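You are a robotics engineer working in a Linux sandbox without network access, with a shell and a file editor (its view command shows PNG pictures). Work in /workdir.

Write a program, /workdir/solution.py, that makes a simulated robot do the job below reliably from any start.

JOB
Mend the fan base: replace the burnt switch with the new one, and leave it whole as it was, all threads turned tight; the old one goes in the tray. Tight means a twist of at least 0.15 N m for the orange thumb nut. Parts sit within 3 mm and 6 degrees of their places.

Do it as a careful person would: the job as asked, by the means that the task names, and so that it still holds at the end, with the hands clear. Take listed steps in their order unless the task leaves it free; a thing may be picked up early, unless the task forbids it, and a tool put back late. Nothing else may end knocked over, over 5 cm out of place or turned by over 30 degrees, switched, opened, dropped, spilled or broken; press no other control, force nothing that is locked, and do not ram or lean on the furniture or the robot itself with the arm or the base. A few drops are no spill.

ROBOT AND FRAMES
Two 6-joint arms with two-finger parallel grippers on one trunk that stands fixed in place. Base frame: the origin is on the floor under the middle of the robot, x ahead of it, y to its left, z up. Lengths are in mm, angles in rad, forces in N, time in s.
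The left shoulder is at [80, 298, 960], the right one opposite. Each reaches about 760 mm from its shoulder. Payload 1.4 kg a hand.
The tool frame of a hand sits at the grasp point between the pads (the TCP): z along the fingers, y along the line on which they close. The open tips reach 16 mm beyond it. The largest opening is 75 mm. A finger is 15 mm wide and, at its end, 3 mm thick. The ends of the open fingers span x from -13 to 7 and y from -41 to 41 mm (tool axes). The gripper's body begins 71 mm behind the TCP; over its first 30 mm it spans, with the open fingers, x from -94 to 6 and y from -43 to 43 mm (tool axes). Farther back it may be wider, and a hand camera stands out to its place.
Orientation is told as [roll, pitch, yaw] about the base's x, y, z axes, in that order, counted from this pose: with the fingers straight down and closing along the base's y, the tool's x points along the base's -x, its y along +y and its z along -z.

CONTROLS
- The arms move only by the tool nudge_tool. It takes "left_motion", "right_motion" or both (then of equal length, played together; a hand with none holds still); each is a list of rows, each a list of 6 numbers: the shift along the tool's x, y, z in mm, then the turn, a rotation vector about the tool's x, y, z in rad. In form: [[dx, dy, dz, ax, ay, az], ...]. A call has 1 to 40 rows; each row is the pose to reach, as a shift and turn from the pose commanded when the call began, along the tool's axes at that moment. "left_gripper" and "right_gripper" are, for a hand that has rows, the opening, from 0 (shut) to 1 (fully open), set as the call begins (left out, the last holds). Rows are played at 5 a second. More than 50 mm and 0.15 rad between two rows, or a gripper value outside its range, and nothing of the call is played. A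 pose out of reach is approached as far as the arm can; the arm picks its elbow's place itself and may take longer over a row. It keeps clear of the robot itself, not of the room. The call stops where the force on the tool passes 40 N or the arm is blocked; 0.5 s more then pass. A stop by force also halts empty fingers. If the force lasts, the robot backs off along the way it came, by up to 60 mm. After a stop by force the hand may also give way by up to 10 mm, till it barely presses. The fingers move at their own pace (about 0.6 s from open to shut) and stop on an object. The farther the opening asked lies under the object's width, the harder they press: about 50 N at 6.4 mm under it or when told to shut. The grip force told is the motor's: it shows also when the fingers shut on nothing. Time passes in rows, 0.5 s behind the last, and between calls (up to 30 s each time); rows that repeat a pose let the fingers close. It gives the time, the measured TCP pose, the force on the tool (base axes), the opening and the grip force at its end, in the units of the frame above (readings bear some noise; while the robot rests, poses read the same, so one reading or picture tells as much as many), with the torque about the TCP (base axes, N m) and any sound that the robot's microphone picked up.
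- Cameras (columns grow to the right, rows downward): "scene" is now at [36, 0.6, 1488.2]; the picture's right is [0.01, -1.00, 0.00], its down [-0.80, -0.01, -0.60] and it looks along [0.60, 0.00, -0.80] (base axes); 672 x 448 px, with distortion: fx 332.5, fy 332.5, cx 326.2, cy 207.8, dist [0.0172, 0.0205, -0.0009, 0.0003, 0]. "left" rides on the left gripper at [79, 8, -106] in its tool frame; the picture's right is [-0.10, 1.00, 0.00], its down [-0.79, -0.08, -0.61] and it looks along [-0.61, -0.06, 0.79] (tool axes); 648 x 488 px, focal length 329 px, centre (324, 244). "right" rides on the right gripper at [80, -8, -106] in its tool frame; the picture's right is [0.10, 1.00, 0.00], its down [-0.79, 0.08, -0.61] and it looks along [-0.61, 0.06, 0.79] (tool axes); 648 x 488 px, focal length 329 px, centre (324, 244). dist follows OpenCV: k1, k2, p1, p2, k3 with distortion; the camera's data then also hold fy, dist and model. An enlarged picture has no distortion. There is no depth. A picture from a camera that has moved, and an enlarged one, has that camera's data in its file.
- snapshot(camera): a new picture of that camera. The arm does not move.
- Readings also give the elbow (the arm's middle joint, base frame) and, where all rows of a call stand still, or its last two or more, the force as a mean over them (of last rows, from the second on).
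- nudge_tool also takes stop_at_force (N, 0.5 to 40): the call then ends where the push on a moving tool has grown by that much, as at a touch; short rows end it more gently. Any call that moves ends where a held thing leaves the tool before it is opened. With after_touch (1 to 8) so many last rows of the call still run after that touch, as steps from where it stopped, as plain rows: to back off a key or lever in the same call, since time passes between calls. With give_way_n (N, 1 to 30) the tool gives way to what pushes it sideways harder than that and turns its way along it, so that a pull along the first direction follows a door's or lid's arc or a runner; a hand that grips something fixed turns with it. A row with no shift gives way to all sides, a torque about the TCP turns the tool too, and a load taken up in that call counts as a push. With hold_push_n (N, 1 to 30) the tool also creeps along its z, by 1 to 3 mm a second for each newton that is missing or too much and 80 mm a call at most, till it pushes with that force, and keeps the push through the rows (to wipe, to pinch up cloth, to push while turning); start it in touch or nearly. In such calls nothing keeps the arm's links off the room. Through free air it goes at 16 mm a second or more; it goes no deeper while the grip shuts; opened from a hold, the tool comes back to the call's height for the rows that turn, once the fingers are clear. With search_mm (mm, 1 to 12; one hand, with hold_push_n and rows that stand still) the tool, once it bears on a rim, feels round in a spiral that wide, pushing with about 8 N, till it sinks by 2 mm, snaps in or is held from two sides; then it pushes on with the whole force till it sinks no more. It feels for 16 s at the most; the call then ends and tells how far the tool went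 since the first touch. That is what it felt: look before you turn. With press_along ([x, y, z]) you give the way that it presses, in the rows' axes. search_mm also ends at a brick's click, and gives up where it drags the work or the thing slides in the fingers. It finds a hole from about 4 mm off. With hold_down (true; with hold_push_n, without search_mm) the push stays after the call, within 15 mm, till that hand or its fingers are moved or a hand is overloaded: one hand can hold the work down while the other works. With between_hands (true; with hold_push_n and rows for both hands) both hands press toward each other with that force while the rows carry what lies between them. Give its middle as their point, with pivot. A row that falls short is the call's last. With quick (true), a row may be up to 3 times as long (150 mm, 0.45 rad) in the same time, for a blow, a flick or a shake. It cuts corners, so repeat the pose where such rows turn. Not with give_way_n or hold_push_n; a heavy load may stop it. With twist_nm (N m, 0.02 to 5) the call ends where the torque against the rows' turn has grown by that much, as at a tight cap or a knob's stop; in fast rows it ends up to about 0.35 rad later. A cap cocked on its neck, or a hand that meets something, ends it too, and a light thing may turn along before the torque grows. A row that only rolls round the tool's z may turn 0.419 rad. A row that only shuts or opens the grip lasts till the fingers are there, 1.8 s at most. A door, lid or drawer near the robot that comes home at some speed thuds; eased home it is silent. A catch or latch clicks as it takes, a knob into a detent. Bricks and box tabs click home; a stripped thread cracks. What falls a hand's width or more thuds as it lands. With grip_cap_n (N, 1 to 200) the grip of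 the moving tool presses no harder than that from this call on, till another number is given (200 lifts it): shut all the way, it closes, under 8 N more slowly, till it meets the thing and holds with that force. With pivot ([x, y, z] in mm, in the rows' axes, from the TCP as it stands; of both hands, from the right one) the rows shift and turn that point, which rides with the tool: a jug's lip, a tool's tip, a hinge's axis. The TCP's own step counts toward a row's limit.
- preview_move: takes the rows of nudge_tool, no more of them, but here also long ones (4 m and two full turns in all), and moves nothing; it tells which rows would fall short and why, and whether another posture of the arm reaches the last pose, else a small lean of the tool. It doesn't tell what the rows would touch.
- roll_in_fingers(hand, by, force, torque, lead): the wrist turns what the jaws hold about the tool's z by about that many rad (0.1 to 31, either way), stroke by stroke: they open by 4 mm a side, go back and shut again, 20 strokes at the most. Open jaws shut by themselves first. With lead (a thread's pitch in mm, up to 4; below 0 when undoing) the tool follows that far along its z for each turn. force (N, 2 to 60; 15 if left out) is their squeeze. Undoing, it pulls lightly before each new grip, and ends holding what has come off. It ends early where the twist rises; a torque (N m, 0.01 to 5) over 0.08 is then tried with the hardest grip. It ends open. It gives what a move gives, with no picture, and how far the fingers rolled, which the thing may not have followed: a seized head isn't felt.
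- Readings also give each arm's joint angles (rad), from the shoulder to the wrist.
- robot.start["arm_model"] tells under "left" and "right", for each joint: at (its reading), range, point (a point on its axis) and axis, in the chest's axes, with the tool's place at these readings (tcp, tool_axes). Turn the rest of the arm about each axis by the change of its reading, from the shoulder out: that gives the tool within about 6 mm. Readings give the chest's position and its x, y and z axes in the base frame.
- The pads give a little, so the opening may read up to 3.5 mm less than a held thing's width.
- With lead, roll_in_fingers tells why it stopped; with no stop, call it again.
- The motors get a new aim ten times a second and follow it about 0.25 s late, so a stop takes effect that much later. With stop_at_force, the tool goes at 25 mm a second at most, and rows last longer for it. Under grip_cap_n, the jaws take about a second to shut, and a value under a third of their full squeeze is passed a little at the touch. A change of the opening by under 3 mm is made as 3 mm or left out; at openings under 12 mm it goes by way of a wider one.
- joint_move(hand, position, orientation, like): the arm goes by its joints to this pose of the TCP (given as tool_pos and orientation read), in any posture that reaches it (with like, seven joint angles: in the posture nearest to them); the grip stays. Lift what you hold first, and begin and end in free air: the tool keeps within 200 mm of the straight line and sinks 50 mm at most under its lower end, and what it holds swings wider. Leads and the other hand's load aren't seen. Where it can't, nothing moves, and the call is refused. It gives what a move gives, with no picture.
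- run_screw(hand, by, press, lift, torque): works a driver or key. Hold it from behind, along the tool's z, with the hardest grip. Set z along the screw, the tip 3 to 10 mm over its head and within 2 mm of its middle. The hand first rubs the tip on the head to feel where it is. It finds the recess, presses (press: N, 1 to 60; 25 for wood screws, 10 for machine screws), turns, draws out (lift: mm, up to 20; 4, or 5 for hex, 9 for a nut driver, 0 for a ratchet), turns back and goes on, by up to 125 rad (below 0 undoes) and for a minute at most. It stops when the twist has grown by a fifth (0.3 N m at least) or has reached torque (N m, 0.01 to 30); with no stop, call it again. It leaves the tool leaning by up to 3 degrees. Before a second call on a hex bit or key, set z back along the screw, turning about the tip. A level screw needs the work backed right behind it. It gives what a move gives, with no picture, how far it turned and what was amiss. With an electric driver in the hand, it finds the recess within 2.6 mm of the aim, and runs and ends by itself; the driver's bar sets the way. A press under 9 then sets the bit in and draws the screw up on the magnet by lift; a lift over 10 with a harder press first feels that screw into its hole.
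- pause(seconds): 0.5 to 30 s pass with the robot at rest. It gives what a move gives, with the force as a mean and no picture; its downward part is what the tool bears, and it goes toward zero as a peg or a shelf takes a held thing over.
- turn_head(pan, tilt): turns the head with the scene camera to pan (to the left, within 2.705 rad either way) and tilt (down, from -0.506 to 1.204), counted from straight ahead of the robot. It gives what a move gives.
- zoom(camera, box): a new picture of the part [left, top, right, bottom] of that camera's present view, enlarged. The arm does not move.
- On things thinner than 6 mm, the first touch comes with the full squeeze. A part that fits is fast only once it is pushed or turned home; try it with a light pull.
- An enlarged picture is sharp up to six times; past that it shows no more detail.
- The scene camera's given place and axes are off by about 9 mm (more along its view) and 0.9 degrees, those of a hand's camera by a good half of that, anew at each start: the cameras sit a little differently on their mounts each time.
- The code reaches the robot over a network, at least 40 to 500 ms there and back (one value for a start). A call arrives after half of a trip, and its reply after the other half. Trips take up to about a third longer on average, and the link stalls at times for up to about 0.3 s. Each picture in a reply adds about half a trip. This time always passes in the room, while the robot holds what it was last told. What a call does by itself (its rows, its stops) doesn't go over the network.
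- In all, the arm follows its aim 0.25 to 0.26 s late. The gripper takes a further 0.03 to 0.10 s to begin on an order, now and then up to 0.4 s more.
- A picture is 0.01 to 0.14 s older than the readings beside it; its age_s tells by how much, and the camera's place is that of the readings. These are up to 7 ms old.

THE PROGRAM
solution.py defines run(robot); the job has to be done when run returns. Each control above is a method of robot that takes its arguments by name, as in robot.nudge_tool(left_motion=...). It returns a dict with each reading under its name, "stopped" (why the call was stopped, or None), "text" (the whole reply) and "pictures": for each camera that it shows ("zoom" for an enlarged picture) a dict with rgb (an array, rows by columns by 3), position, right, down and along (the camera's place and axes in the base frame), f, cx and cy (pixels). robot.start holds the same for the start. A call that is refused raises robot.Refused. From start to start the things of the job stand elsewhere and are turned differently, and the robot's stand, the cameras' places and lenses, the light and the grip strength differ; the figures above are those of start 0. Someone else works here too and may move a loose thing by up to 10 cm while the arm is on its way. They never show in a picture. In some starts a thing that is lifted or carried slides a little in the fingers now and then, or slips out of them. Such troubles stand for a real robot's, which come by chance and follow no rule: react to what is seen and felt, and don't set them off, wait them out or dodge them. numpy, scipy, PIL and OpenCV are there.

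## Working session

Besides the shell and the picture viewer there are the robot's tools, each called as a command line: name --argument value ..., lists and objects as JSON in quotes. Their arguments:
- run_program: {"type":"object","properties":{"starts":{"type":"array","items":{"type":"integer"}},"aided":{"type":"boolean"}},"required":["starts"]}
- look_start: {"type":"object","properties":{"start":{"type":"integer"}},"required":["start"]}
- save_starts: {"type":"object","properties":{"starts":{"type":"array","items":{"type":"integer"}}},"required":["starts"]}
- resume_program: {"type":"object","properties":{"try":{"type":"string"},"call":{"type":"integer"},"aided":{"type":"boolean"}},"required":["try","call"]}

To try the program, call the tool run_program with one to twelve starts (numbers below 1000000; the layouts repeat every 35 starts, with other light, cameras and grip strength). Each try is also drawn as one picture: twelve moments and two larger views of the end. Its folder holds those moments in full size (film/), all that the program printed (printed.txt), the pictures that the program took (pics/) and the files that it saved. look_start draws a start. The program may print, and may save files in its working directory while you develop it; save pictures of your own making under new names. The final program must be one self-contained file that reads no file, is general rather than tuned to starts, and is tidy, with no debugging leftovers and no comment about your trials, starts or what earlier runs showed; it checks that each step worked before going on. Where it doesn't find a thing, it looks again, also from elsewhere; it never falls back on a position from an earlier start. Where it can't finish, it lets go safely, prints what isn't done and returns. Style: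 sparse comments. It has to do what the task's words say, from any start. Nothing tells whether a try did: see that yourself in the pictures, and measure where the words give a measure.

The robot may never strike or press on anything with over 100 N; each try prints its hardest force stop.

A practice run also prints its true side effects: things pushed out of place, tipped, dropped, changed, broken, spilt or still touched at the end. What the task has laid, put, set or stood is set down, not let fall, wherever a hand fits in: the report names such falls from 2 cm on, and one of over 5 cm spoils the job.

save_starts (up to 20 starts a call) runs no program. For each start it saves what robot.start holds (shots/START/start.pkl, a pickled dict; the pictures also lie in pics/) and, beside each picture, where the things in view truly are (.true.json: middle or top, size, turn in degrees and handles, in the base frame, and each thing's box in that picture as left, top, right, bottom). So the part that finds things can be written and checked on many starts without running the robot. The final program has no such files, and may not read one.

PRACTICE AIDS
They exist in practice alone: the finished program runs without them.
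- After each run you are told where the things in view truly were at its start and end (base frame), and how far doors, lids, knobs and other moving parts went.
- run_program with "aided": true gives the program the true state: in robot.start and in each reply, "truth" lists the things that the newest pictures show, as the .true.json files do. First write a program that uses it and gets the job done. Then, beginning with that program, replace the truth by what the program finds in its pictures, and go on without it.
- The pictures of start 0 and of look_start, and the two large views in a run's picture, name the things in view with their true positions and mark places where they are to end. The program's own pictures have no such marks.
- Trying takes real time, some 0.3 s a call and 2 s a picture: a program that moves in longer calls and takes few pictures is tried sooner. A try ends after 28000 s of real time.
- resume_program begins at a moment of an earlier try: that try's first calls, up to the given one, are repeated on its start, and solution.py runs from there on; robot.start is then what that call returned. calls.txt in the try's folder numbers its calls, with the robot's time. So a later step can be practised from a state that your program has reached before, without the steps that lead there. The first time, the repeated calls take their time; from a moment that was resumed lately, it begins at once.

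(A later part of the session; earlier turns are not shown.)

```bash
cd /workdir; cat src/i_hands.py
```

```text
# ---------------------------------------------------------------- handling parts

def loose_at(thing, sigmas):
    """The covariance of a thing's pose, from sigmas along and about the room's axes through its middle."""
    return spread_about(inv(thing.pose) @ shift(*thing.middle), sigmas)


class Hands:
    """Finds, takes, carries and puts down parts, with one arm at a time."""

    def __init__(self, room):
        self.room = room
        self.searched = None

    def load(self, arm):
        return next((part for part in self.room.parts if part.arm is arm), None)

    def travel(self, arm, goal, opening=None):
        part, skin = self.load(arm), hand_skin(arm.hand, max(arm.width, opening or 0))
        if part:
            skin = np.r_[skin, apply(part.in_hand, part.skin)]
        path = route(arm, self.room.terrain(), goal, skin)
        arm.trim, arm.aim = np.zeros(6), goal
        arm.follow(path[:1] + path + path[-1:] + [goal], opening, rest=1, step=22, turn=0.14)

    def rest(self, arm):
        if not arm.resting:
            self.travel(arm, arm.pose_at(Q_REST))
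            arm.resting = True

    def use(self, arm):
        """Gets the other arm out of the way; an arm's first task is to see how it stands to the base."""
        room = self.room
        for other in room.arms:
            if other is not arm:
                self.rest(other)
        if arm.fixed_at is None:
            tool, _ = vantage(room, arm, apply(room.base.pose, [0, 0, 80]), 250, [room.base] + room.parts)
            if tool is not None:
                self.travel(arm, tool, 75)
                if not self.orient(arm):
                    raise Trouble(f'the {arm.hand} hand does not see the base')

    # ------------------------------------------------------------ looking

    def orient(self, arm, view=None):
        base = self.room.base
        return arm.sight(view or arm.picture(), base.shape, base.pose, self.room.blockers(base)) is not None

    def found(self, part, T, doubt):
        level = self.room.lying(part, T)
        part.pose, part.lost, part.doubt = T if level is None else level, False, doubt
        self.room.note_seat(part)

    def spot(self, view, part, close_up, doubt):
        """Looks for a part in a picture, and in enlarged parts of it."""
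        room, self.searched = self.room, view
        if not part.small and room.find_moved(view, part):
            self.found(part, part.pose, doubt)
            return True
        for at in room.hints(view, part)[:3] if part.small or not view.hand else []:
            T = room.recognise(close_up([at], 1.8 * part.shape.radius), part, at)
            if T is not None:
                self.found(part, room.borne(part, T, view.cam[:3, 3]), doubt)
                return True
        return False

    def look_for(self, arm, part):
        view = arm.picture()
        self.orient(arm, view)
        return self.spot(view, part, arm.close_up, 4)

    def look_at(self, point, part):
        """Looks for a part round a point, with the hand that gets the better view."""
        views = [(arm, *vantage(self.room, arm, point, 190 if part.small else 280, [part])) for arm in self.room.arms]
        arm, tool, _ = min(views, key=lambda view: view[2])
        if tool is None:
            return False
        self.use(arm)
        self.travel(arm, tool, 75)
        return self.look_for(arm, part)

    def search(self, part):
        """Looks for a part with the hand that is out, then with the head, then in the places that the head cannot see."""
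        room = self.room
        if any(self.look_for(arm, part) for arm in room.arms if not arm.resting):
            return
        for arm in room.arms:
            self.rest(arm)
        view = room.face(room.base.middle if part.pose is None else part.middle)
        if self.spot(view, part, room.scene, 7):
            if part.small:
                self.look_at(part.middle, part)
            return
        hints, places, tried = room.hints(view, part)[:4], room.unseen(view, part, room.places(part)), []
        while len(tried) < 20:
            point = next((P for P in [*hints, *places] if all(np.linalg.norm(P - other) > 30 for other in tried)), None)
            if point is None:
                break
            tried.append(point)
            if self.look_at(point, part):
                return
            places = room.unseen(self.searched, part, places)
            hints += room.hints(self.searched, part)[:1] if part.colour != 'dark' else []
        raise Trouble(f'the {part.name} is not to be found')

    def locate(self, arm, part, within):
        """Sees just where a part lies that is expected within so many mm; False if this hand does not see it at all."""
        room = self.room
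        self.orient(arm)
        view = arm.close_up(apply(part.pose, part.shape.corners), 8 + 2.5 * within)
        level, turn = room.lying(part, part.pose, 2 * DEG, 1) is not None, min(within / part.shape.radius, 0.12)
        loose = loose_at(part, [within, within] + ([0.3, .004, .004] if level else [within, turn, turn]) + [turn])
        others = room.obstacles(view, part)
        T = arm.sight(view, part.shape, part.pose, placed(others, view.cam), loose, lambda fit: part.matches(view, fit, others))
        if T is None:
            part.lost = not self.look_for(arm, part)
        else:
            T = view.cam @ part.right_way(view, inv(view.cam) @ T, others)
            level = room.lying(part, T, 4 * DEG, 3)
            part.pose, part.doubt, part.lost = T if level is None else level, 4, False
            trace('located', part.name, part.pose)  # DEV
            room.note_seat(part)
        return not part.lost

    def confirm(self, arm, part, within):
        """Sees where a part has been left, from elsewhere if need be."""
        if not self.locate(arm, part, within):
            self.search(part)

    def locate_tray(self, arm):
        """Sees just where the tray stands, and gives how it has moved."""
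        room, tray, before = self.room, self.room.tray, self.room.tray.pose
        view = arm.picture()
        T = arm.sight(view, tray.shape, tray.pose, room.blockers(tray), loose_at(tray, [5, 5, 1, .004, .004, .04]))
        if T is not None:
            tray.pose = raised(levelled(T), room.table - T[2, 3])
            return tray.pose @ inv(before)
        if not room.find_moved(view, tray):
            self.rest(arm)
            room.find_tray(room.face(tray.middle))
        raise Trouble('the tray is not where it was')

    def measure(self, part):
        """Sees how a part sits in the fingers."""
        arm = part.arm
        view = arm.close_up(apply(arm.pose @ part.in_hand, part.shape.corners), 10)
        pads, others = inv(part.in_hand) @ shift(z=8), self.room.obstacles(view, part)
        for wide in (1, 3):
            spread = spread_about(pads, np.array([1.5 * wide, 0.4, 1.5 * wide, .012, .06 * wide, .012]))
            fit = track(view, part.shape, inv(arm.mount) @ part.in_hand, spread, others)
            trace('measure', part, view, fit)  # DEV
            if part.matches(view, fit, others):
                part.in_hand = arm.mount @ part.right_way(view, fit.T, others)
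                return True
        return False

    def observe(self, part):
        """Sees how a held part stands to the base."""
        oriented = self.orient(part.arm)
        self.measure(part)
        if not oriented or part is self.room.cover:
            self.observe_from_above(part)

    def observe_from_above(self, part):
        """The same with the head's camera, for a part that hides the base from the hand's."""
        room, T = self.room, part.arm.pose @ part.in_hand
        if not room.frame.inside(room.frame.pixel(T[:3, 3]), 90):
            room.face(room.base.middle)
        view = room.scene(np.r_[apply(T, part.shape.corners), apply(room.base.pose, room.base.shape.corners)], 10)
        spread = spread_about(inv(T) @ shift(*T[:3, 3]), [2.5, 2.5, 1.5, .008, .008, .02])
        back = inv(view.cam)
        fit = track(view, part.shape, back @ T, spread, placed(room.robot_solids(), back))
        trace('above', part, view, fit)  # DEV
        if fit.count > 30 and fit.share > 0.45:
            part.arm.amend((view.cam @ fit.T - T)[:3, 3])
            part.in_hand = inv(part.arm.pose) @ view.cam @ fit.T

    # ------------------------------------------------------------ taking and letting go

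    def headroom(self, part, tool):
        """How far the tool has to rise for its tips to be over the part."""
        return apply(part.pose, part.shape.corners)[:, 2].max() - apply(tool, [1, 0, 16])[2] + 4

    def check_grip(self, arm, part, width):
        if not -4.5 < arm.width - width < 1.3:
            raise Trouble(f'the fingers missed the {part.name}')

    def between_pads(self, arm, part, T):
        """A part's pose in the tool frame, once the pads have shut on it at T."""
        held = inv(arm.pose) @ T
        line = held[1, :3]
        axis = unit(line * [1, 1, 0] + [0, 0, round(line[2])]) if part in self.room.nuts else unit(np.round(line))
        R = held[:3, :3] if line @ axis < np.cos(14 * DEG) else swing(held[:3, :3] @ axis, Y_AXIS) @ held[:3, :3]
        pads, across = apply(inv(held), [1, 0, 11]), part.shape.corners @ R[1]
        return pose(R, [1, 0, 11] - R @ pads + Y_AXIS * (R[1] @ pads - (across.min() + across.max()) / 2))

    def hold(self, arm, part, in_hand, width):
        part.arm, part.in_hand, part.width, part.seated, part.lost = arm, in_hand, width, False, False

    def take(self, part, arm, grip, width, opening):
        """Picks a part up; False if it lies so far from where it was thought that the grip has to be chosen anew."""
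        self.use(arm)
        planned, seated = part.pose, part.seated
        over = self.headroom(part, planned @ grip)
        self.travel(arm, raised(planned @ grip, over + 22), opening)
        for height, within in ((over, part.doubt), (0, 2)):
            if not (self.orient(arm) if seated else self.locate(arm, part, within)):
                raise Trouble(f'the {part.name} is not to be seen from the hand')
            moved, turned_by = gap(planned, part.pose)
            if moved > 7 or turned_by > 7 * DEG or part.seated != seated:
                return False
            arm.aim = part.pose @ grip
            arm.settle(raised(arm.aim, height), 1.2 if height else 0.7, 9 if height else over)
        arm.shut(part.squeeze)
        self.check_grip(arm, part, width)
        held = self.between_pads(arm, part, part.pose)
        if not arm.pull(32):
            raise Trouble(f'the {part.name} does not come loose')
        self.hold(arm, part, held, width)
        arm.follow([raised(arm.aim, part.lift)], rest=1, step=8)
        self.measure(part)
        return True

    def let_go(self, part):
        arm = part.arm
        arm.relax()
        part.pose = arm.pose @ part.in_hand
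        arm.open(part.opening(part.width))
        part.arm = None
        arm.follow([raised(arm.pose, self.headroom(part, arm.pose) + 12)], rest=1, step=8)

    def put_down(self, part, target, in_tray=False):
        arm, room = part.arm, self.room
        self.travel(arm, raised(target, 45 if in_tray else 25) @ inv(part.in_hand))
        self.orient(arm)
        self.measure(part)
        if in_tray:
            target = self.locate_tray(arm) @ target
        arm.aim = target @ inv(part.in_hand)
        if not np.isfinite(ease(arm, room.terrain(), raised(arm.aim, 6)[None], part.opening(part.width), 20)[0]):
            raise Trouble(f'the {part.name} has slid in the fingers')
        arm.settle(raised(arm.aim, 8), 2)
        arm.sink(raised(arm.aim, 8), 30, 4)
        if arm.force[2] < 4 or (arm.pose @ part.in_hand)[2, 3] > target[2, 3] + 9:
            raise Trouble(f'the {part.name} did not meet the table where expected')
        self.let_go(part)
        level = room.lying(part, part.pose, 25 * DEG)
        part.pose = part.pose if level is None or in_tray else level
        self.confirm(arm, part, 3)

    def recover(self):
        """Gets the hand that is out into free air, and notes if it has lost what it held."""
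        for arm in self.room.arms:
            part = self.load(arm)
            if arm.resting:
                continue
            if arm.aim is not None:
                arm.shunned.append(arm.aim)
            try:
                if part:
                    arm.shut(part.squeeze)
                if part and abs(arm.width - part.width) > 5:
                    part.width = arm.width
                    if arm.width < 10 or not self.measure(part):
                        part.pose, part.arm, part.lost = arm.pose @ part.in_hand, None, True
                if not self.load(arm):
                    arm.open(min(75, max(arm.width + 10, 30)))
                if arm.pose[2, 3] < self.room.table + 170 and arm.pull(32):
                    arm.follow([raised(arm.pose, 20)], rest=1, step=8)
            except Trouble as trouble:
                print(trouble)
```

```bash
cd /workdir; cat src/j_job.py
```

```text
# ---------------------------------------------------------------- the job

TIGHT = 0.42  # as read; the joints' friction makes up about 0.1 N m of it
LIGHT_GRIP, HARD_GRIP = 25, 45


class Repair(Hands):
    """Takes the base apart, swaps the switches and puts it together again."""

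    def insist(self, step, *things, tries=12):
        """Repeats a step until it reports that it is done."""
        troubles = []
        for _ in range(3 * tries):
            try:
                if step(*things):
                    return
            except (Trouble, self.room.robot.Refused) as trouble:
                troubles.append(trouble)
                trace('trouble', trouble)  # DEV
                self.recover()
                if len(troubles) == tries:
                    break
        raise Trouble(troubles[-1] if troubles else 'it did not come right')

    def carry(self, part, goal_for):
        """Gets a part into a hand, and gives the place to leave it at if that is its goal; else leaves it on the way."""
        plan = Plan(self.room, part, goal_for(self.room, part))
        if part.arm is None:
            grip = plan.grip()
            if grip is None:
                part.lost = not part.seated
                raise Trouble(f'no hand can take the {part.name} to its place')
            if not self.take(part, *grip):
                return None
        target, last = plan.place()
        trace('place', part.name, target, last)  # DEV
        if last:
            return target
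        self.put_down(part, target)
        return None

    def find(self, part):
        if part.lost:
            self.search(part)

    def set_aside(self, part):
        self.find(part)
        if part.arm is None and self.room.lying(part, part.pose) is not None and self.room.out_of_the_way(part):
            part.reserved = []
            return True
        target = self.carry(part, parking)
        if target is not None:
            self.put_down(part, target)
        return False

    def discard(self, part):
        self.find(part)
        if not self.room.in_tray(part):
            target = self.carry(part, tray_floor)
            if target is not None:
                self.put_down(part, target, in_tray=True)
        return self.room.in_tray(part)

    # ------------------------------------------------------------ seating

    def align(self, part, home, height, near):
        """Brings a held part to that height over its seat."""
        arm = part.arm
        for k in range(3):
            arm.aim = raised(home, height) @ inv(part.in_hand)
            arm.settle(arm.aim, 0.75 * near)
            self.observe(part)
            arm.aim = raised(home, height) @ inv(part.in_hand)
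            miss = arm.miss(arm.aim)
            if np.linalg.norm(miss[:2]) < near and abs(miss[2]) < 3 and np.linalg.norm(miss[3:]) < (1 + near / 2) * DEG:
                return

    def lower(self, part, home, aside):
        """Lowers a part through the narrow places over its seat; gives whether it got through."""
        arm, nut, mouth = part.arm, part in self.room.nuts, part.mouths[-1]
        self.align(part, home @ shift(*aside), part.mouths[0] + 4, 1.2)
        arm.heard = ''
        arm.aim = arm.sink(arm.aim, part.mouths[0] + 18, 4 if nut else 5)
        if nut or (part is self.room.cover and (arm.pose @ part.in_hand - home)[2, 3] > mouth / 2):
            arm.feel_in()
            self.measure(part)
        off = (arm.pose @ part.in_hand - home)[:3, 3]
        trace('enter', part.name, arm.pose @ part.in_hand, off[2])  # DEV
        return off[2] < mouth - 1 and np.linalg.norm(off[:2]) < 3 if nut else off[2] < mouth / 2

    def enter(self, part, home):
        """Brings a held part into its seat. One that does not go in is set down, to be gripped anew."""
        arm = part.arm
        self.travel(arm, raised(home, part.lift) @ inv(part.in_hand))
        self.observe(part)
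        for aside in [(0, 0), (0, 0), (1.5, 0), (-1.5, 0), (0, 1.5), (0, -1.5)]:
            if self.lower(part, home, aside):
                return
            arm.follow([raised(arm.pose, part.mouths[0] - part.mouths[-1] + 9)], step=4)
        arm.shunned.append(arm.aim)
        arm.follow([raised(home, part.lift) @ inv(part.in_hand)], rest=1, step=8)
        self.set_aside(part)
        raise Trouble(f'the {part.name} does not go into its seat')

    def put_back(self, part):
        self.find(part)
        home = self.carry(part, in_seat)
        if home is None:
            return False
        arm = part.arm
        self.enter(part, home)
        if 'snap' not in arm.heard:
            arm.sink(arm.aim, 26, part.push)
        fast, arm.heard = part is not self.room.new or 'snap' in arm.heard, ''
        self.let_go(part)
        return self.check_seat(arm, part, home) and fast

    def check_seat(self, arm, part, expected):
        part.pose = expected
        self.confirm(arm, part, 2)
        trace('seat', part.name, part.seated, part.turns)  # DEV
        return part.seated

    # ------------------------------------------------------------ thumb nuts

    def at_nut(self, nut, tools, more=0.):
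        return raised(tools, PITCH * np.clip(nut.turns, 0, THREAD) + more)

    def come_to(self, nut, arm, stroke):
        """Brings the open hand down round a nut on its stud."""
        self.use(arm)
        self.travel(arm, raised(stroke[-1], 24), nut.opening(nut.widths[0]))
        self.orient(arm)
        arm.follow(raised(stroke[::-1], 24), rest=1, turn=0.15)
        if not self.orient(arm):
            raise Trouble('the base is not to be seen')
        arm.aim = self.at_nut(nut, stroke[0])
        arm.settle(arm.aim, 1.2, 18)
        # Should the turning be broken off, the nut has to be looked at anew.
        nut.lost = True

    def turn(self, nut, arm, stroke, force, **stop):
        """Grips a nut and turns it; gives the part of the stroke that was made before the twist rose."""
        if arm.follow(self.at_nut(nut, stroke), 0, wait=1, turn=0.15, grip_cap_n=force, **stop):
            stroke = stroke[:np.clip(np.argmin([gap(T, arm.pose)[1] for T in stroke]) + 1, 2, len(stroke) - 1)]
        nut.turns += sweep(stroke)
        self.check_grip(arm, nut, nut.widths[0])
        return stroke

    def swing_back(self, nut, arm, stroke):
        begin = self.at_nut(nut, stroke[0])
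        arm.follow([*self.at_nut(nut, stroke[::-1], 3), begin], nut.opening(nut.widths[0]), wait=1, turn=0.15)
        miss = np.linalg.norm(arm.miss(begin)[:3])
        if miss > 10:
            raise Trouble(f'the fingers caught on something by the {nut.name}')
        arm.steer(begin, [0.6, 0.6, 0.6, 0, 0, 0])
        if miss > 2.5:
            arm.settle(begin, 1.5)

    def lift_off(self, nut, arm, stroke):
        """Pulls lightly at the nut at the end of a stroke, and keeps it if it comes off."""
        held = self.between_pads(arm, nut, arm.pose @ inv(stroke[-1]) @ turned(nut.home, 2 * np.pi * sweep(stroke)))
        if not arm.pull(7):
            return False
        self.hold(arm, nut, held, nut.widths[0])
        arm.shut(nut.squeeze)
        arm.follow([raised(stroke[-1], nut.lift)], rest=1, step=8)
        self.measure(nut)
        return True

    def undo(self, nut):
        arm, stroke = stroke_for(self.room, nut)
        self.come_to(nut, arm, stroke)
        while nut.turns < 2 * THREAD:
            self.turn(nut, arm, stroke, LIGHT_GRIP if nut.turns > 0.6 else HARD_GRIP)
            if nut.turns > THREAD - 0.3 and self.lift_off(nut, arm, stroke):
                return
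            self.swing_back(nut, arm, stroke)
        raise Trouble(f'the {nut.name} does not come off')

    def take_off(self, nut):
        self.find(nut)
        if nut.seated:
            self.undo(nut)
        return self.set_aside(nut)

    def start_thread(self, nut):
        """Sets a nut on its stud and gives it a first turn under a light push."""
        home = self.carry(nut, on_stud)
        if home is None:
            return
        arm = nut.arm
        self.enter(nut, home)
        pressed = arm.sink(raised(arm.pose, 2), 14, nut.push)
        stroke = about(nut, np.arange(22) * -8 * DEG)
        costs = ease(arm, self.room.terrain(), stroke @ home @ inv(nut.in_hand), nut.opening(nut.width), 18)
        stroke = stroke[:max(7, np.r_[costs > 4, True].argmax())] @ pressed
        arm.follow(stroke, turn=0.15)
        trace('started', arm.pose @ nut.in_hand)  # DEV
        self.let_go(nut)
        if self.check_seat(arm, nut, raised(nut.home, THREAD * PITCH)):
            nut.turns = THREAD + sweep(stroke)

    def tighten(self, nut, arm, stroke):
        """Turns on slowly with a hard grip; gives whether the nut got tight."""
        arm.shut(HARD_GRIP)
        self.check_grip(arm, nut, nut.widths[0])
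        stroke = about(nut, np.arange(min(20, int(-sweep(stroke) * 120))) * -3 * DEG) @ stroke[0]
        for k, T in enumerate(stroke[1:], 2):
            arm.follow([self.at_nut(nut, T)])
            if arm.torque[2] > TIGHT:
                arm.follow([self.at_nut(nut, stroke[k - 2])], nut.opening(nut.widths[0]), wait=1)
                return True
        nut.turns += sweep(stroke)
        self.swing_back(nut, arm, stroke)
        return False

    def put_on(self, nut):
        self.find(nut)
        if not nut.seated:
            self.start_thread(nut)
            return False
        arm, stroke = stroke_for(self.room, nut)
        stroke, proof = stroke[::-1], nut.turns - 1
        self.come_to(nut, arm, stroke)
        while nut.turns > -2.5:
            made = self.turn(nut, arm, stroke, LIGHT_GRIP, twist_nm=0.15)
            if nut.turns < proof:
                proof = -np.inf
                if self.lift_off(nut, arm, made):
                    raise Trouble(f'the {nut.name} has not caught its thread')
            self.swing_back(nut, arm, made)
            if len(made) < len(stroke) and self.tighten(nut, arm, stroke):
                trace('tight', nut.turns)  # DEV
                arm.follow([raised(arm.pose, 22)], rest=1, step=8)
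                if self.check_seat(arm, nut, nut.home) and nut.turns < 2.5:
                    return True
                if nut.seated:
                    self.undo(nut)
                raise Trouble(f'the {nut.name} binds before it is down')
        raise Trouble(f'the {nut.name} does not get tight')

    # ------------------------------------------------------------ all of it

    def get_ready(self):
        room = self.room
        for arm in room.arms:
            if arm.frame is None:
                arm.calibrate(View(room.robot.start['pictures'][arm.hand]))
        for arm in sorted(room.arms, key=lambda arm: arm.pose[2, 3]):
            self.rest(arm)
        if not room.top.any():
            room.survey()
        self.search(room.new)
        for part in (room.cover, room.battery):
            goal = parking(room, part)
            plan = Plan(room, part, goal, room.parts)
            costs = (plan.costs(part.home[None], True) + plan.costs(goal.poses)).min((1, 2)) + goal.costs
            part.reserved = placed(part.shape.solids, goal.poses[costs.argmin()])
        return True

    def withdraw(self):
        """Sets down what a hand still holds, and takes the hands away."""
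        for part in self.room.parts:
            if part.arm:
                self.set_aside(part)
                return False
        for arm in self.room.arms:
            self.rest(arm)
        return True

    def steps(self):
        room = self.room
        return [('find the parts', self.get_ready),
                *[(f'take off the {nut.name}', self.take_off, nut) for nut in room.nuts],
                ('take off the cover', self.set_aside, room.cover),
                ('take out the battery', self.set_aside, room.battery),
                ('put the burnt switch in the tray', self.discard, room.burnt),
                ('fit the new switch', self.put_back, room.new),
                ('put the battery back', self.put_back, room.battery),
                ('put the cover back', self.put_back, room.cover),
                *[(f'screw on the {nut.name}', self.put_on, nut) for nut in room.nuts]]


def run(robot):
    repair = Repair(Room(robot))
    steps = repair.steps()
    for k, (_, *step) in enumerate(steps):
        try:
            repair.insist(*step)
        except Trouble as trouble:
            print(f'Stopped: {trouble}. Not done: {"; ".join(left[0] for left in steps[k:])}.')
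            break
    else:
        print('The switch is replaced and the base is whole again.')
    try:
        repair.insist(repair.withdraw, tries=3)
    except Trouble as trouble:
        print(f'The hands are not clear: {trouble}.')
```

```bash
cd /workdir; cat dev/mk.sh dev/lg.sh dev/ev.sh dev/ed.py; ls dev; cat dev/mock.py; ls runs | tail -15
```

```text
#!/bin/sh
# usage: mk.sh [resume pickle] ; env LAST, TRIES
cd /workdir
cat src/*.py dev/devlog.py > solution.py
echo "RESUME='$1'; LAST=${LAST:-99}; TRIES=${TRIES:-6}" >> solution.py
cat dev/main.py >> solution.py
#!/bin/sh
# lg.sh run from to  : log lines by call number
awk -v a=$2 -v b=$3 '{n=$1+0; if(n>0)c=n; if(c>=a&&c<=b)print}' runs/$1/log.txt | sed -e "s/; the commanded pose is now the measured one//; s/  */ /g; s/\[ /[/g; s/ \]/]/g; s/{'grip_cap_n': \([0-9]*\)}/cap\1/" | cut -c1-${4:-170}
#!/bin/sh
# ev.sh run [from] [to]: events only
sh /workdir/dev/lg.sh $1 ${2:-0} ${3:-99999} 400 | grep "=====\|TROUBLE\|PLAN\|PLACE\|SEAT\|ENTER\|TIGHT\|STARTED\|recognise\|search\|stopped" | sed -e 's/ thumb nut//; s/.* [lr] n[0-9]* .*stopped.: .\(.*\)/  & /; s/lag.*stopped.: /ST /' | cut -c1-${4:-125}
def sub(path, a, b, n=1):
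    path='/workdir/src/'+path+'.py' if '/' not in path else path
    s=open(path).read()
    assert s.count(a)>=1, (path,a)
    assert n!=1 or s.count(a)==1, (path,a,s.count(a))
    open(path,'w').write(s.replace(a,b))
a.png
b.png
ba.py
devlog.py
ed.py
ev.sh
exp0.py
exp1.py
exp2.py
exp3.py
exp4.py
exp5.py
fingerpar.pkl
io_.py
kin.py
lg.sh
lib.py
m1.pkl
m1.py
m2.pkl
m2.py
m3.pkl
m3.py
m4.py
m5.py
m6.py
m7.py
main.py
map.py
mk.sh
mkx.sh
mock.py
models.py
mont.py
off.py
scenes0.png
scenes1.png
scenes2.png
summ.py
t1.py
t10.py
t11.py
t12.py
t2.py
t3.py
t4.py
t5.py
t6.py
t7.py
t8.py
t9.py
vis.py
exec(open('/workdir/dev/lib.py').read())
import time,io,os
src=open('/workdir/dev/devlog.py').read().replace("open('log.txt','w')","io.StringIO()")
exec(src)
DRAW=False
VERB=len(sys.argv)>1 and sys.argv[1]=='v'
notes=[]
def trace(kind,*a):
    if kind=='plan':
        plan,cost,arm,G,w,op=a; T=plan.part.pose@G; var='' if np.abs(plan.part.grips-G).max((1,2)).min()<1e-6 and op==plan.part.opening(w) else 'V'
        notes.append(f"{plan.part.name.split()[0][:4]}:{arm.hand[0]}{var}{np.degrees(np.arcsin(-T[2,0])):.0f}({cost:.1f})")
    elif kind=='place': notes.append(f">{rel(a[1])[0]:.0f},{rel(a[1])[1]:.0f}"+('' if a[2] else '*'))
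    elif kind=='trouble': notes.append(f'!!{a[0]}')
def send(s,commands,grip=None,**o):
    s.resting=False; s.cmd=s.reading=commands[-1]; s.rowsum=getattr(s,'rowsum',0)+len(commands)
    if grip is not None: s.width=grip
Arm.send=send
def sink(s,T,depth,push,**k):
    p=next(p for p in ROOM[0].parts if p.arm is s); s.force=np.array([0,0,push+.1]); s.heard='snap'
    d=8 if depth==30 else min(depth,max((s.pose@p.in_hand)[2,3]-p.home[2,3],0))
    s.follow([raised(s.pose,-d)]); return s.pose
Arm.sink=sink
Arm.feel_in=lambda s:None
Arm.relax=lambda s,*a:None
def orient(s,arm,view=None): arm.fixed_at=arm.pose; return True
Hands.orient=orient
def _loc(s,arm,p,w): s.room.note_seat(p); p.lost=False; return True
Hands.locate=_loc
Hands.measure=lambda s,*a:True
Hands.observe_from_above=lambda s,*a:True
def grasp(s,arm,part,width): arm.width=width
Hands.check_grip=grasp
Arm.pull=lambda s,f: f>10 or any(n.turns>5.5 and n.lost for n in ROOM[0].nuts)
Hands.locate_tray=lambda s,a:np.eye(4)
Repair.tighten=lambda s,*a:True
_turn=Repair.turn
def turn(s,nut,arm,stroke,f,**k):
    m=_turn(s,nut,arm,stroke,f,**k); return m[:-1] if k and nut.turns<0 else m
Repair.turn=turn
_sf=stroke_for
def stroke_for(room,nut):
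    a,st=_sf(room,nut); notes.append(f"{nut.name[:3]}:{a.hand[0]}{np.degrees(np.arcsin(-st[0][2,0])):.0f}/{8*(len(st)-1)}"); return a,st
def truth_of(k):
    tr={}
    for f in glob.glob(f'shots/{k}/pics/*.true.json'):
        d=json.load(open(f)); d=d if isinstance(d,list) else d.get('things',d)
        for t in d: tr[t['name']]=t
    return tr
def room_of(k):
    R=ROOM[0]=Room(FakeRobot(pickle.load(open(f'shots/{k}/start.pkl','rb'))))
    tr=truth_of(k); c=tr['black base cover']; F=pose(rz((c['yaw']+90)*DEG),c['centre'][:2]+[740])
    like=k if k<12 else 5 if c['yaw']<-100 else 0
    restore(R,pickle.load(open(f'runs/016_start{like}/state1.pkl','rb')))
    E=F@inv(R.base.pose); new=E@R.new.pose
    P=np.dstack(np.meshgrid(MAP_X,MAP_Y,[740.],indexing='ij')).reshape(len(MAP_X),-1,3)
    if k<12:
        back=cells(apply(inv(E),P)); R.bare,R.top=R.bare[back],R.top[back]
        for t in [R.tray,R.leaflet]+R.clutter: t.pose=E@t.pose
    else:
        Q=apply(inv(F),P); R.top=(Q[...,0]>-232)&(Q[...,0]<440)&(Q[...,1]>-590)&(Q[...,1]<610)&(P[...,0]>195)
        R.clutter=[]; R.add_clutter(block(26,55,0,11.5,(-109,-240)).at(F)); R.add_clutter(block(300,100,0,100,(50,-695)).at(F))
        R.tray.pose=pose(rz(tr['tray']['yaw']*DEG),tr['tray']['centre'][:2]+[740])
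        lf=tr.get('leaflet'); R.leaflet.pose=pose(rz((lf['yaw']+90)*DEG),lf['centre'][:2]+[740]) if lf else F@shift(240)
        sw=tr['new switch']; new=pose(rz(sw['yaw']*DEG)@rx(np.pi/2*(1 if k%2 else -1))); new[:3,3]=sw['centre']-new[:3,:3]@R.new.shape.middle
        R.bare=R.top&~(np.abs(Q[...,0]-100)<50)*(np.abs(Q[...,1])<110)|R.top&(np.abs(Q[...,1])>110)
    R.set_base(F)
    if k in(3,6): new[:3,3]=tr['new switch']['centre']-new[:3,:3]@R.new.shape.middle
    if k==6: new=shift(*tr['new switch']['centre'])@pose(rz(109*DEG)@ry(-.3)@rx(np.pi/2*np.sign(new[2,1])))@shift(*-R.new.shape.middle)
    if k in(5,7): new[:3,3]=(tr['new switch']['centre'] if k==5 else [597,115,748.2])-new[:3,:3]@R.new.shape.middle
    R.new.pose=new
    for p in all_parts(R): p.turns=0.; p.reserved=[]
    for A in R.arms:
        A.error[:]=0; A.cmd=A.reading=forward(A.hand,Q_REST); A.resting=True; A.trim=np.zeros(6)
    return R
if __name__=='__main__':
  for k in [int(x) for x in sys.argv[1:] if x.isdigit()] or range(35):
    R=room_of(k)
    if R is None: continue
    J=Repair(R); notes.clear(); t0=time.time()
    J.search=lambda p:setattr(p,'lost',False); R.survey=lambda:None
    try:
        for step in J.steps(): J.insist(*step[1:],tries=5)
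    except Trouble as e: notes.append(f'FAILED {e}')
    print(k,R.base.pose[:2,3].round(),' '.join(dict.fromkeys(notes)),f'{time.time()-t0:.0f}s')
032_start58
032_start59
032_start61
033_start36
033_start38
033_start39
033_start40
033_start42
033_start43
033_start44
033_start45
033_start46
033_start47
033_start48
033_start49
```

```bash
cd /workdir; cat dev/trace.py 2>/dev/null || grep -l "def trace" dev/*; sh dev/ev.sh 033_start45 | grep -n -i -E "trouble|CHECKPOINT" | head -40
```

```text
dev/devlog.py
dev/lib.py
dev/mock.py
dev/t10.py
dev/t11.py
dev/t7.py
18: 376 TROUBLE the fingers missed the burnt switch
21: 407 TROUBLE the burnt switch has slid in the fingers
70:1275 TROUBLE the far is not to be seen from the hand
77:1302 TROUBLE the far is not to be seen from the hand
83:1338 TROUBLE the fingers missed the far
86:1348 TROUBLE the far is not to be seen from the hand
```

```bash
cd /workdir; cat dev/devlog.py dev/main.py; cat dev/off.py; cat /tmp/p.py
```

```text
import pickle, time, os, traceback
np.set_printoptions(precision=2,suppress=True,linewidth=220)
LOGF=open('log.txt','w')
ROOM=[None]
def log(*a):
    print(*a,file=LOGF,flush=True)
def FF():
    return np.eye(4) if ROOM[0] is None or ROOM[0].base.pose is None else ROOM[0].base.pose
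def rel(T):
    return (inv(FF())@T)[:3,3]
def show(T):
    return f"{rel(T).round(1)} tilt {np.degrees(tilt(T)):.1f} yaw {np.degrees(heading(inv(FF())@T)):.1f}"
def tw(T):
    x=untwist(T); return f"{x[:3].round(1)} {np.degrees(x[3:]).round(1)}"
def overlay(tag,view,shape,T):
    if not DRAW: return
    im=np.ascontiguousarray(view.rgb[...,::-1]).copy()
    e=shape.edges(inv(T)[:3,3]).seen(view,T)
    for u in view.project(apply(T,e.P)):
        if np.abs(u).max()<1e4: cv2.circle(im,tuple(int(x) for x in np.round(u*16)),14,(255,0,255),-1,cv2.LINE_AA,4)
    os.makedirs('ov',exist_ok=True); cv2.imwrite(f'ov/{CALLS[0]:04d}_{tag}.jpg',im)
DRAW=True
CALLS=[0]; TROUBLES=[]
def trace(kind,*a):
    c=f'{CALLS[0]:4d}'
    if kind=='send':
        arm,n,grip,opt=a; r=arm.reply
        extra={k:v for k,v in r.items() if not k.startswith(('left_','right_','chest','head p','truth','text','pictures')) and k!='t' and v is not None and 'joints allow' not in k}
        opt={k:v for k,v in opt.items() if 'gripper' not in k}
        log(f"{c} {r['t']:.0f} {arm.hand[0]} n{n}",'' if grip is None else f'g{grip:.0f}',rel(arm.pose).round(1),'lag',(arm.reading[:3,3]-arm.cmd[:3,3]).round(1),np.degrees(rotvec(arm.reading[:3,:3]@arm.cmd[:3,:3].T)).round(1),'F',arm.force.round(1),'M',arm.torque,'w',arm.width,opt or '',extra or '')
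    elif kind=='sight':
        arm,view,fit,exp,shape=a
        tool=arm.true_of(view.reading); new=tool@arm.mount@exp@inv(fit.T)@inv(arm.mount)
        name=next((t.name for t in [ROOM[0].base,ROOM[0].tray]+ROOM[0].parts if t.shape is shape),'?')
        log(c,'  sight',name,round(fit.share,2),fit.count,'change',(new[:3,3]-tool[:3,3]).round(1),np.degrees(rotvec(new[:3,:3]@tool[:3,:3].T)).round(2))
        if fit.count: overlay('sight',view,shape,fit.T)
    elif kind=='measure':
        part,view,fit=a
        log(c,'  measure',part.name,round(fit.share,2),fit.count,'change',tw(part.arm.mount@fit.T@inv(part.in_hand)),true_of(part,view.cam@fit.T)); overlay('measure',view,part.shape,fit.T)
    elif kind=='above':
        part,view,fit=a
        log(c,'  above',part.name,round(fit.share,2),fit.count,show(view.cam@fit.T),'was',show(part.arm.pose@part.in_hand),true_of(part,view.cam@fit.T)); overlay('above',view,part.shape,fit.T)
    elif kind=='hole': log(c,'    hole',round(a[1],2),round(float(a[2]),2))
    elif kind=='matches': log(c,'    likeness',round(a[2],2))
    elif kind=='mount': log(c,'mount',a[0].hand,a[1][:3,3],round(a[2],2))
    elif kind=='search':
        log(c,'search',a[0].name,round(a[1],2),'' if a[2] is None else show(a[2]))
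        if a[2] is not None: overlay('search',a[3],a[0].shape,inv(a[3].cam)@a[2])
    elif kind=='recognise':
        part,view,score,T,like,share=a
        log(c,'recognise',part.name,round(like,2),round(share,2),'' if T is None else show(T)+true_of(part,T))
        if T is not None: overlay('rec',view,part.shape,inv(view.cam)@T)
    elif kind=='plan':
        plan,cost,arm,G,w,op=a; T=plan.part.pose@G
        log(c,'PLAN',plan.part.name,'from',show(plan.part.pose),arm.hand,'width',w,op,'roll',round(np.degrees(T[2,1])),'lean',round(np.degrees(np.arcsin(-T[2,0]))),'cost',round(cost,2),'stops' if plan.stops is not None else '')
    elif kind=='trouble': log(c,'TROUBLE',a[0]); TROUBLES.append(CALLS[0])
    elif kind=='checkpoint': checkpoint(*a)
    else: log(c,kind.upper(),*[show(x) if isinstance(x,np.ndarray) and x.shape==(4,4) else x for x in a])
TRUTH=[None]; TF=[None]
TNAME={'near':'orange thumb nut','far':'orange thumb nut','cover':'cover','battery':'carrier','burnt':'burnt','new':'new switch'}
def truth_frame(robot):
    for t in robot.start.get('truth') or []:
        if t['name']=='black base cover': TF[0]=pose(rz((t['yaw']+90)*DEG),t['centre'][:2]+[740])
def true_of(part,T):
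    if TRUTH[0] is None or TF[0] is None: return ''
    mine=apply(inv(FF())@T,part.shape.middle)
    c=[(apply(inv(TF[0]),t['centre']),t) for t in TRUTH[0] if TNAME[part.name.split()[0]] in t['name'] and 'centre' in t]
    if not c: return ''
    p,t=min(c,key=lambda x:np.linalg.norm(x[0]-mine))
    return f" TRUE {p.round(1)} t{t.get('tilt')} err {(mine-p).round(1)}"
class Counted:
    def __init__(s,robot): s._r=robot
    def __getattr__(s,k):
        v=getattr(s._r,k)
        if k in('start','Refused'): return v
        def f(*a,**kw):
            r=v(*a,**kw); CALLS[0]+=1
            if 'truth' in r and k in('snapshot','zoom'): TRUTH[0]=r['truth']
            return r
        return f
PK=('pose','home','in_hand','width','seated','lost','turns','doubt')
def all_parts(R): return R.parts
def dump(R):
    return dict(calls=CALLS[0],head=R.head,table=R.table,bare=np.packbits(R.bare),top=np.packbits(R.top),tf=TF[0],things=[t.pose for t in (R.base,R.tray,R.leaflet)],
        clutter=[t.solids[0].corners for t in R.clutter],frame={k:v for k,v in R.frame.__dict__.items() if k in('f','c','h','w','told','cam','white')},
        parts=[dict({k:getattr(p,k,None) for k in PK},arm=p.arm and p.arm.hand,reserved=[s.corners for s in p.reserved]) for p in all_parts(R)],
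        arms=[{k:v for k,v in A.__dict__.items() if k not in('robot','reply','frame')} for A in R.arms],
        frames=[{k:v for k,v in A.frame.__dict__.items() if k in('f','c','h','w','told','cam','white')} for A in R.arms])
def bare_view(d):
    v=View.__new__(View); v.white=150; v.__dict__.update(d); return v
def restore(R,d):
    TF[0]=d.get('tf'); CALLS[0]=d['calls']; R.head,R.table=d['head'],d['table']; n=R.bare.size
    R.bare,R.top=(np.unpackbits(d[k])[:n].reshape(R.bare.shape)>0 for k in('bare','top'))
    for t,T in zip((R.base,R.tray,R.leaflet),d['things']): t.pose=T
    for c in d['clutter']: R.add_clutter(Solid(c))
    if len(d['parts'])==8: d['parts']=d['parts'][:3]+d['parts'][5:]
    R.frame=bare_view(d['frame'])
    for A,s,f in zip(R.arms,d['arms'],d['frames']): A.__dict__.update(s); A.frame=bare_view(f)
    for p,s in zip(all_parts(R),d['parts']):
        p.__dict__.update({k:v for k,v in s.items() if v is not None or k not in('turns','doubt')}); p.arm=next((A for A in R.arms if A.hand==s['arm']),None); p.reserved=[Solid(c) for c in s['reserved']]
def resync_all(R):
    for A in R.arms: A.take(R.robot.start); A.resync()
def checkpoint(step):
    log('CHECKPOINT',step,'call',CALLS[0]); pickle.dump(dict(dump(ROOM[0]),step=step),open(f'state{step}.pkl','wb'))
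def run(robot):
    robot=Counted(robot); t0=time.process_time()
    R=ROOM[0]=Room(robot); J=Repair(R); first=0; truth_frame(robot)
    if RESUME:
        d=pickle.load(open(RESUME,'rb')); restore(R,d); resync_all(R); first=d['step']
    try:
        for k,(name,*step) in enumerate(J.steps()):
            if k<first: continue
            if k>=LAST: break
            log('=====',k,name)
            J.insist(*step,tries=TRIES)
            checkpoint(k+1)
        J.insist(J.withdraw,tries=3)
        print('done',CALLS[0],'troubles',TROUBLES)
    except Exception as e:
        log(traceback.format_exc()); print('failed',k,CALLS[0],repr(e),TROUBLES)
    log('cpu',time.process_time()-t0)
exec(open('/workdir/dev/mock.py').read().split("if __name"+"__")[0])
def room_from(run,n):
    k=int(run.split('start')[1])%35
    R=ROOM[0]=Room(FakeRobot(pickle.load(open(f'shots/{k}/start.pkl','rb'))))
    restore(R,pickle.load(open(f'runs/{run}/state{n}.pkl','rb')))
    return R
def pic_of(run,c):
    calls=[int(l.split()[0]) for l in open(f'runs/{run}/calls.txt') if l.split()[-1] in('snapshot','zoom')]
    pics=sorted((f for f in glob.glob(f'runs/{run}/pics/*.png') if not os.path.basename(f).startswith('000')),key=lambda f:int(os.path.basename(f).split('_')[0]))
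    calls=calls[-len(pics):]
    return pics[calls.index(c)]
exec(open('/workdir/dev/off.py').read())
import sys
for a in sys.argv[1:]:
    r,c=a.split(':'); print(pic_of(r,int(c)))
```

```bash
cd /workdir; sh dev/ev.sh 033_start45 850 | head -70
```

```text
   931 1364 l n24 g0 [-57.3 65.6 99.4] ST 'stopped in row 7 (left hand): the torque grew by the amount asked', 'stopped in ro
 941 TIGHT -0.04444444444445506
 944 SEAT near True 0.3155728304261629
===== 10 screw on the far
 944 PLAN far from [42.9 214.2 -0.5] tilt 0.0 yaw 59.7 left width 25.5 39.5 roll 0 lean 30 cost 0.64 
 965 PLACE far [56. -68. 80.] tilt 0.0 yaw 16.0 True
1012 ENTER far [58.7 -72.8 82.7] tilt 0.7 yaw 15.2 2.7177036243746215
1057 ENTER far [54.1 -65.3 86.2] tilt 2.3 yaw 15.8 6.184584734439795
1078 FELT [2.9, -2.6, -4.0] stopped in row 4 (left hand): the force on the tool passed its limit at 44 N (the readings are fr
1080 ENTER far [77.2 -75.6 88.1] tilt 3.4 yaw 15.5 8.114011358918447
1131 ENTER far [52.4 -69.7 82.6] tilt 6.7 yaw 16.5 2.647809466797753
1176 ENTER far [52.4 -66.1 82.7] tilt 4.7 yaw 16.1 2.7328256049095216
1225 ENTER far [53.8 -69.1 84.2] tilt 4.1 yaw 16.0 4.221360043559116
1229 STARTED [61.9 -69.6 84.9] tilt 5.1 yaw -29.6
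1237 recognise far 0.57 0.62 [51.8 -66.2 85.8] tilt 44.4 yaw -150.5 TRUE [46. -60. 93.] t29 err [3.1 -2. -2.1]
1237 SEAT far False 3.7368471985353153
1237 PLAN far from [51.8 -66.2 85.8] tilt 44.4 yaw -0.5 left width 25.5 39.5 roll -18 lean 30 cost 6.77 stops
1240 PLAN far from [50.5 -64.4 86.8] tilt 42.5 yaw 3.0 left width 25.5 39.5 roll -13 lean 25 cost 5.83 stops
1257 PLAN far from [51. -64. 87.2] tilt 40.1 yaw 3.6 left width 25.5 39.5 roll -6 lean 25 cost 5.15 stops
1275 TROUBLE the far is not to be seen from the hand
1280 recognise far 0.15 0.31 
1284 recognise far 0.65 0.77 [22.9 -60.9 124.4] tilt 46.3 yaw -77.9 TRUE [46. -60. 93.] t29 err [-28.1 -2.2 36.3]
1287 recognise far -0.09 0.32 
1287 PLAN far from [22.9 -60.9 124.4] tilt 46.3 yaw 12.1 left width 25.5 33.5 roll 19 lean -12 cost 3.2 stops
1292 recognise far 0.8 0.67 [49. -61.6 88.6] tilt 30.6 yaw -119.9 TRUE [46. -60. 93.] t29 err [-0.1 0.4 1.8]
1292 PLAN far from [49. -61.6 88.6] tilt 30.6 yaw 0.1 left width 25.5 39.5 roll -2 lean 36 cost 5.91 stops
1302 TROUBLE the far is not to be seen from the hand
1312 recognise far 0.65 0.8 [24.6 -60.8 122.5] tilt 47.0 yaw -77.6 TRUE [46. -60. 93.] t29 err [-26.5 -2.2 34.4]
1315 recognise far 0.08 0.18 
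1315 PLAN far from [24.6 -60.8 122.5] tilt 47.0 yaw 12.4 left width 25.5 33.5 roll 12 lean -13 cost 4.27 stops
1320 recognise far 0.83 0.76 [49.2 -61. 89.7] tilt 28.0 yaw -118.8 TRUE [46. -60. 93.] t29 err [0.3 0.7 3.]
1320 PLAN far from [49.2 -61. 89.7] tilt 28.0 yaw 1.2 right width 25.5 39.5 roll -18 lean 40 cost 4.86 stops
1338 TROUBLE the fingers missed the far
1343 PLAN far from [49.3 -66.2 88.7] tilt 24.9 yaw 2.0 right width 25.5 39.5 roll -22 lean 45 cost 4.12 stops
1348 recognise far 0.58 0.5 
1348 TROUBLE the far is not to be seen from the hand
1354 recognise far 0.68 0.81 [67.5 -34.7 93.5] tilt 93.9 yaw 23.7 TRUE [65. -29. 93.] t90 err [-0.2 0.9 -0.]
1354 PLAN far from [67.5 -34.7 93.5] tilt 93.9 yaw -6.3 left width 15.0 29.0 roll -4 lean 28 cost 6.97 stops
1390 PLACE far [-144.7 32.5 12.4] tilt 90.0 yaw 75.2 False
1408 recognise far 0.77 0.95 [-154.3 54.3 13.] tilt 82.4 yaw 78.2 TRUE [-149. 52. 13.] t90 err [1.5 0.6 0.9]
1408 PLAN far from [-154.1 55.6 12.4] tilt 90.0 yaw 138.2 right width 25.5 39.5 roll -2 lean -35 cost 11.94 stops
1430 PLACE far [-69.5 -382.9 13.7] tilt 170.0 yaw -60.0 False
1448 PLAN far from [-72.9 -380.8 -0.5] tilt 0.0 yaw 179.0 right width 25.5 39.5 roll 0 lean 0 cost 4.53 stops
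1468 PLACE far [-151.3 -142.6 -0.5] tilt 0.0 yaw -149.8 False
1486 PLAN far from [-153.3 -140.2 -0.5] tilt 0.0 yaw -149.4 left width 25.5 39.5 roll 0 lean 30 cost 0.64 
1507 PLACE far [56. -68. 80.] tilt 0.0 yaw -104.0 True
1525 ENTER far [54.9 -70.5 85.2] tilt 1.2 yaw -102.8 5.170779656990362
1530 STARTED [55.6 -72.3 84.5] tilt 2.9 yaw -148.6
1536 SEAT far True 6.0
  1625 2322 l n10 g0 [49.7 -68.1 97.5] ST 'stopped in row 6 (left hand): the torque grew by the amount asked', 'stops so far'
  1680 2425 l n10 g0 [50.7 -66.5 99.1] ST 'stopped in row 6 (left hand): the torque grew by the amount asked', 'stops so far'
1688 TIGHT -0.24722222222223156
1691 SEAT far True 0.0
```

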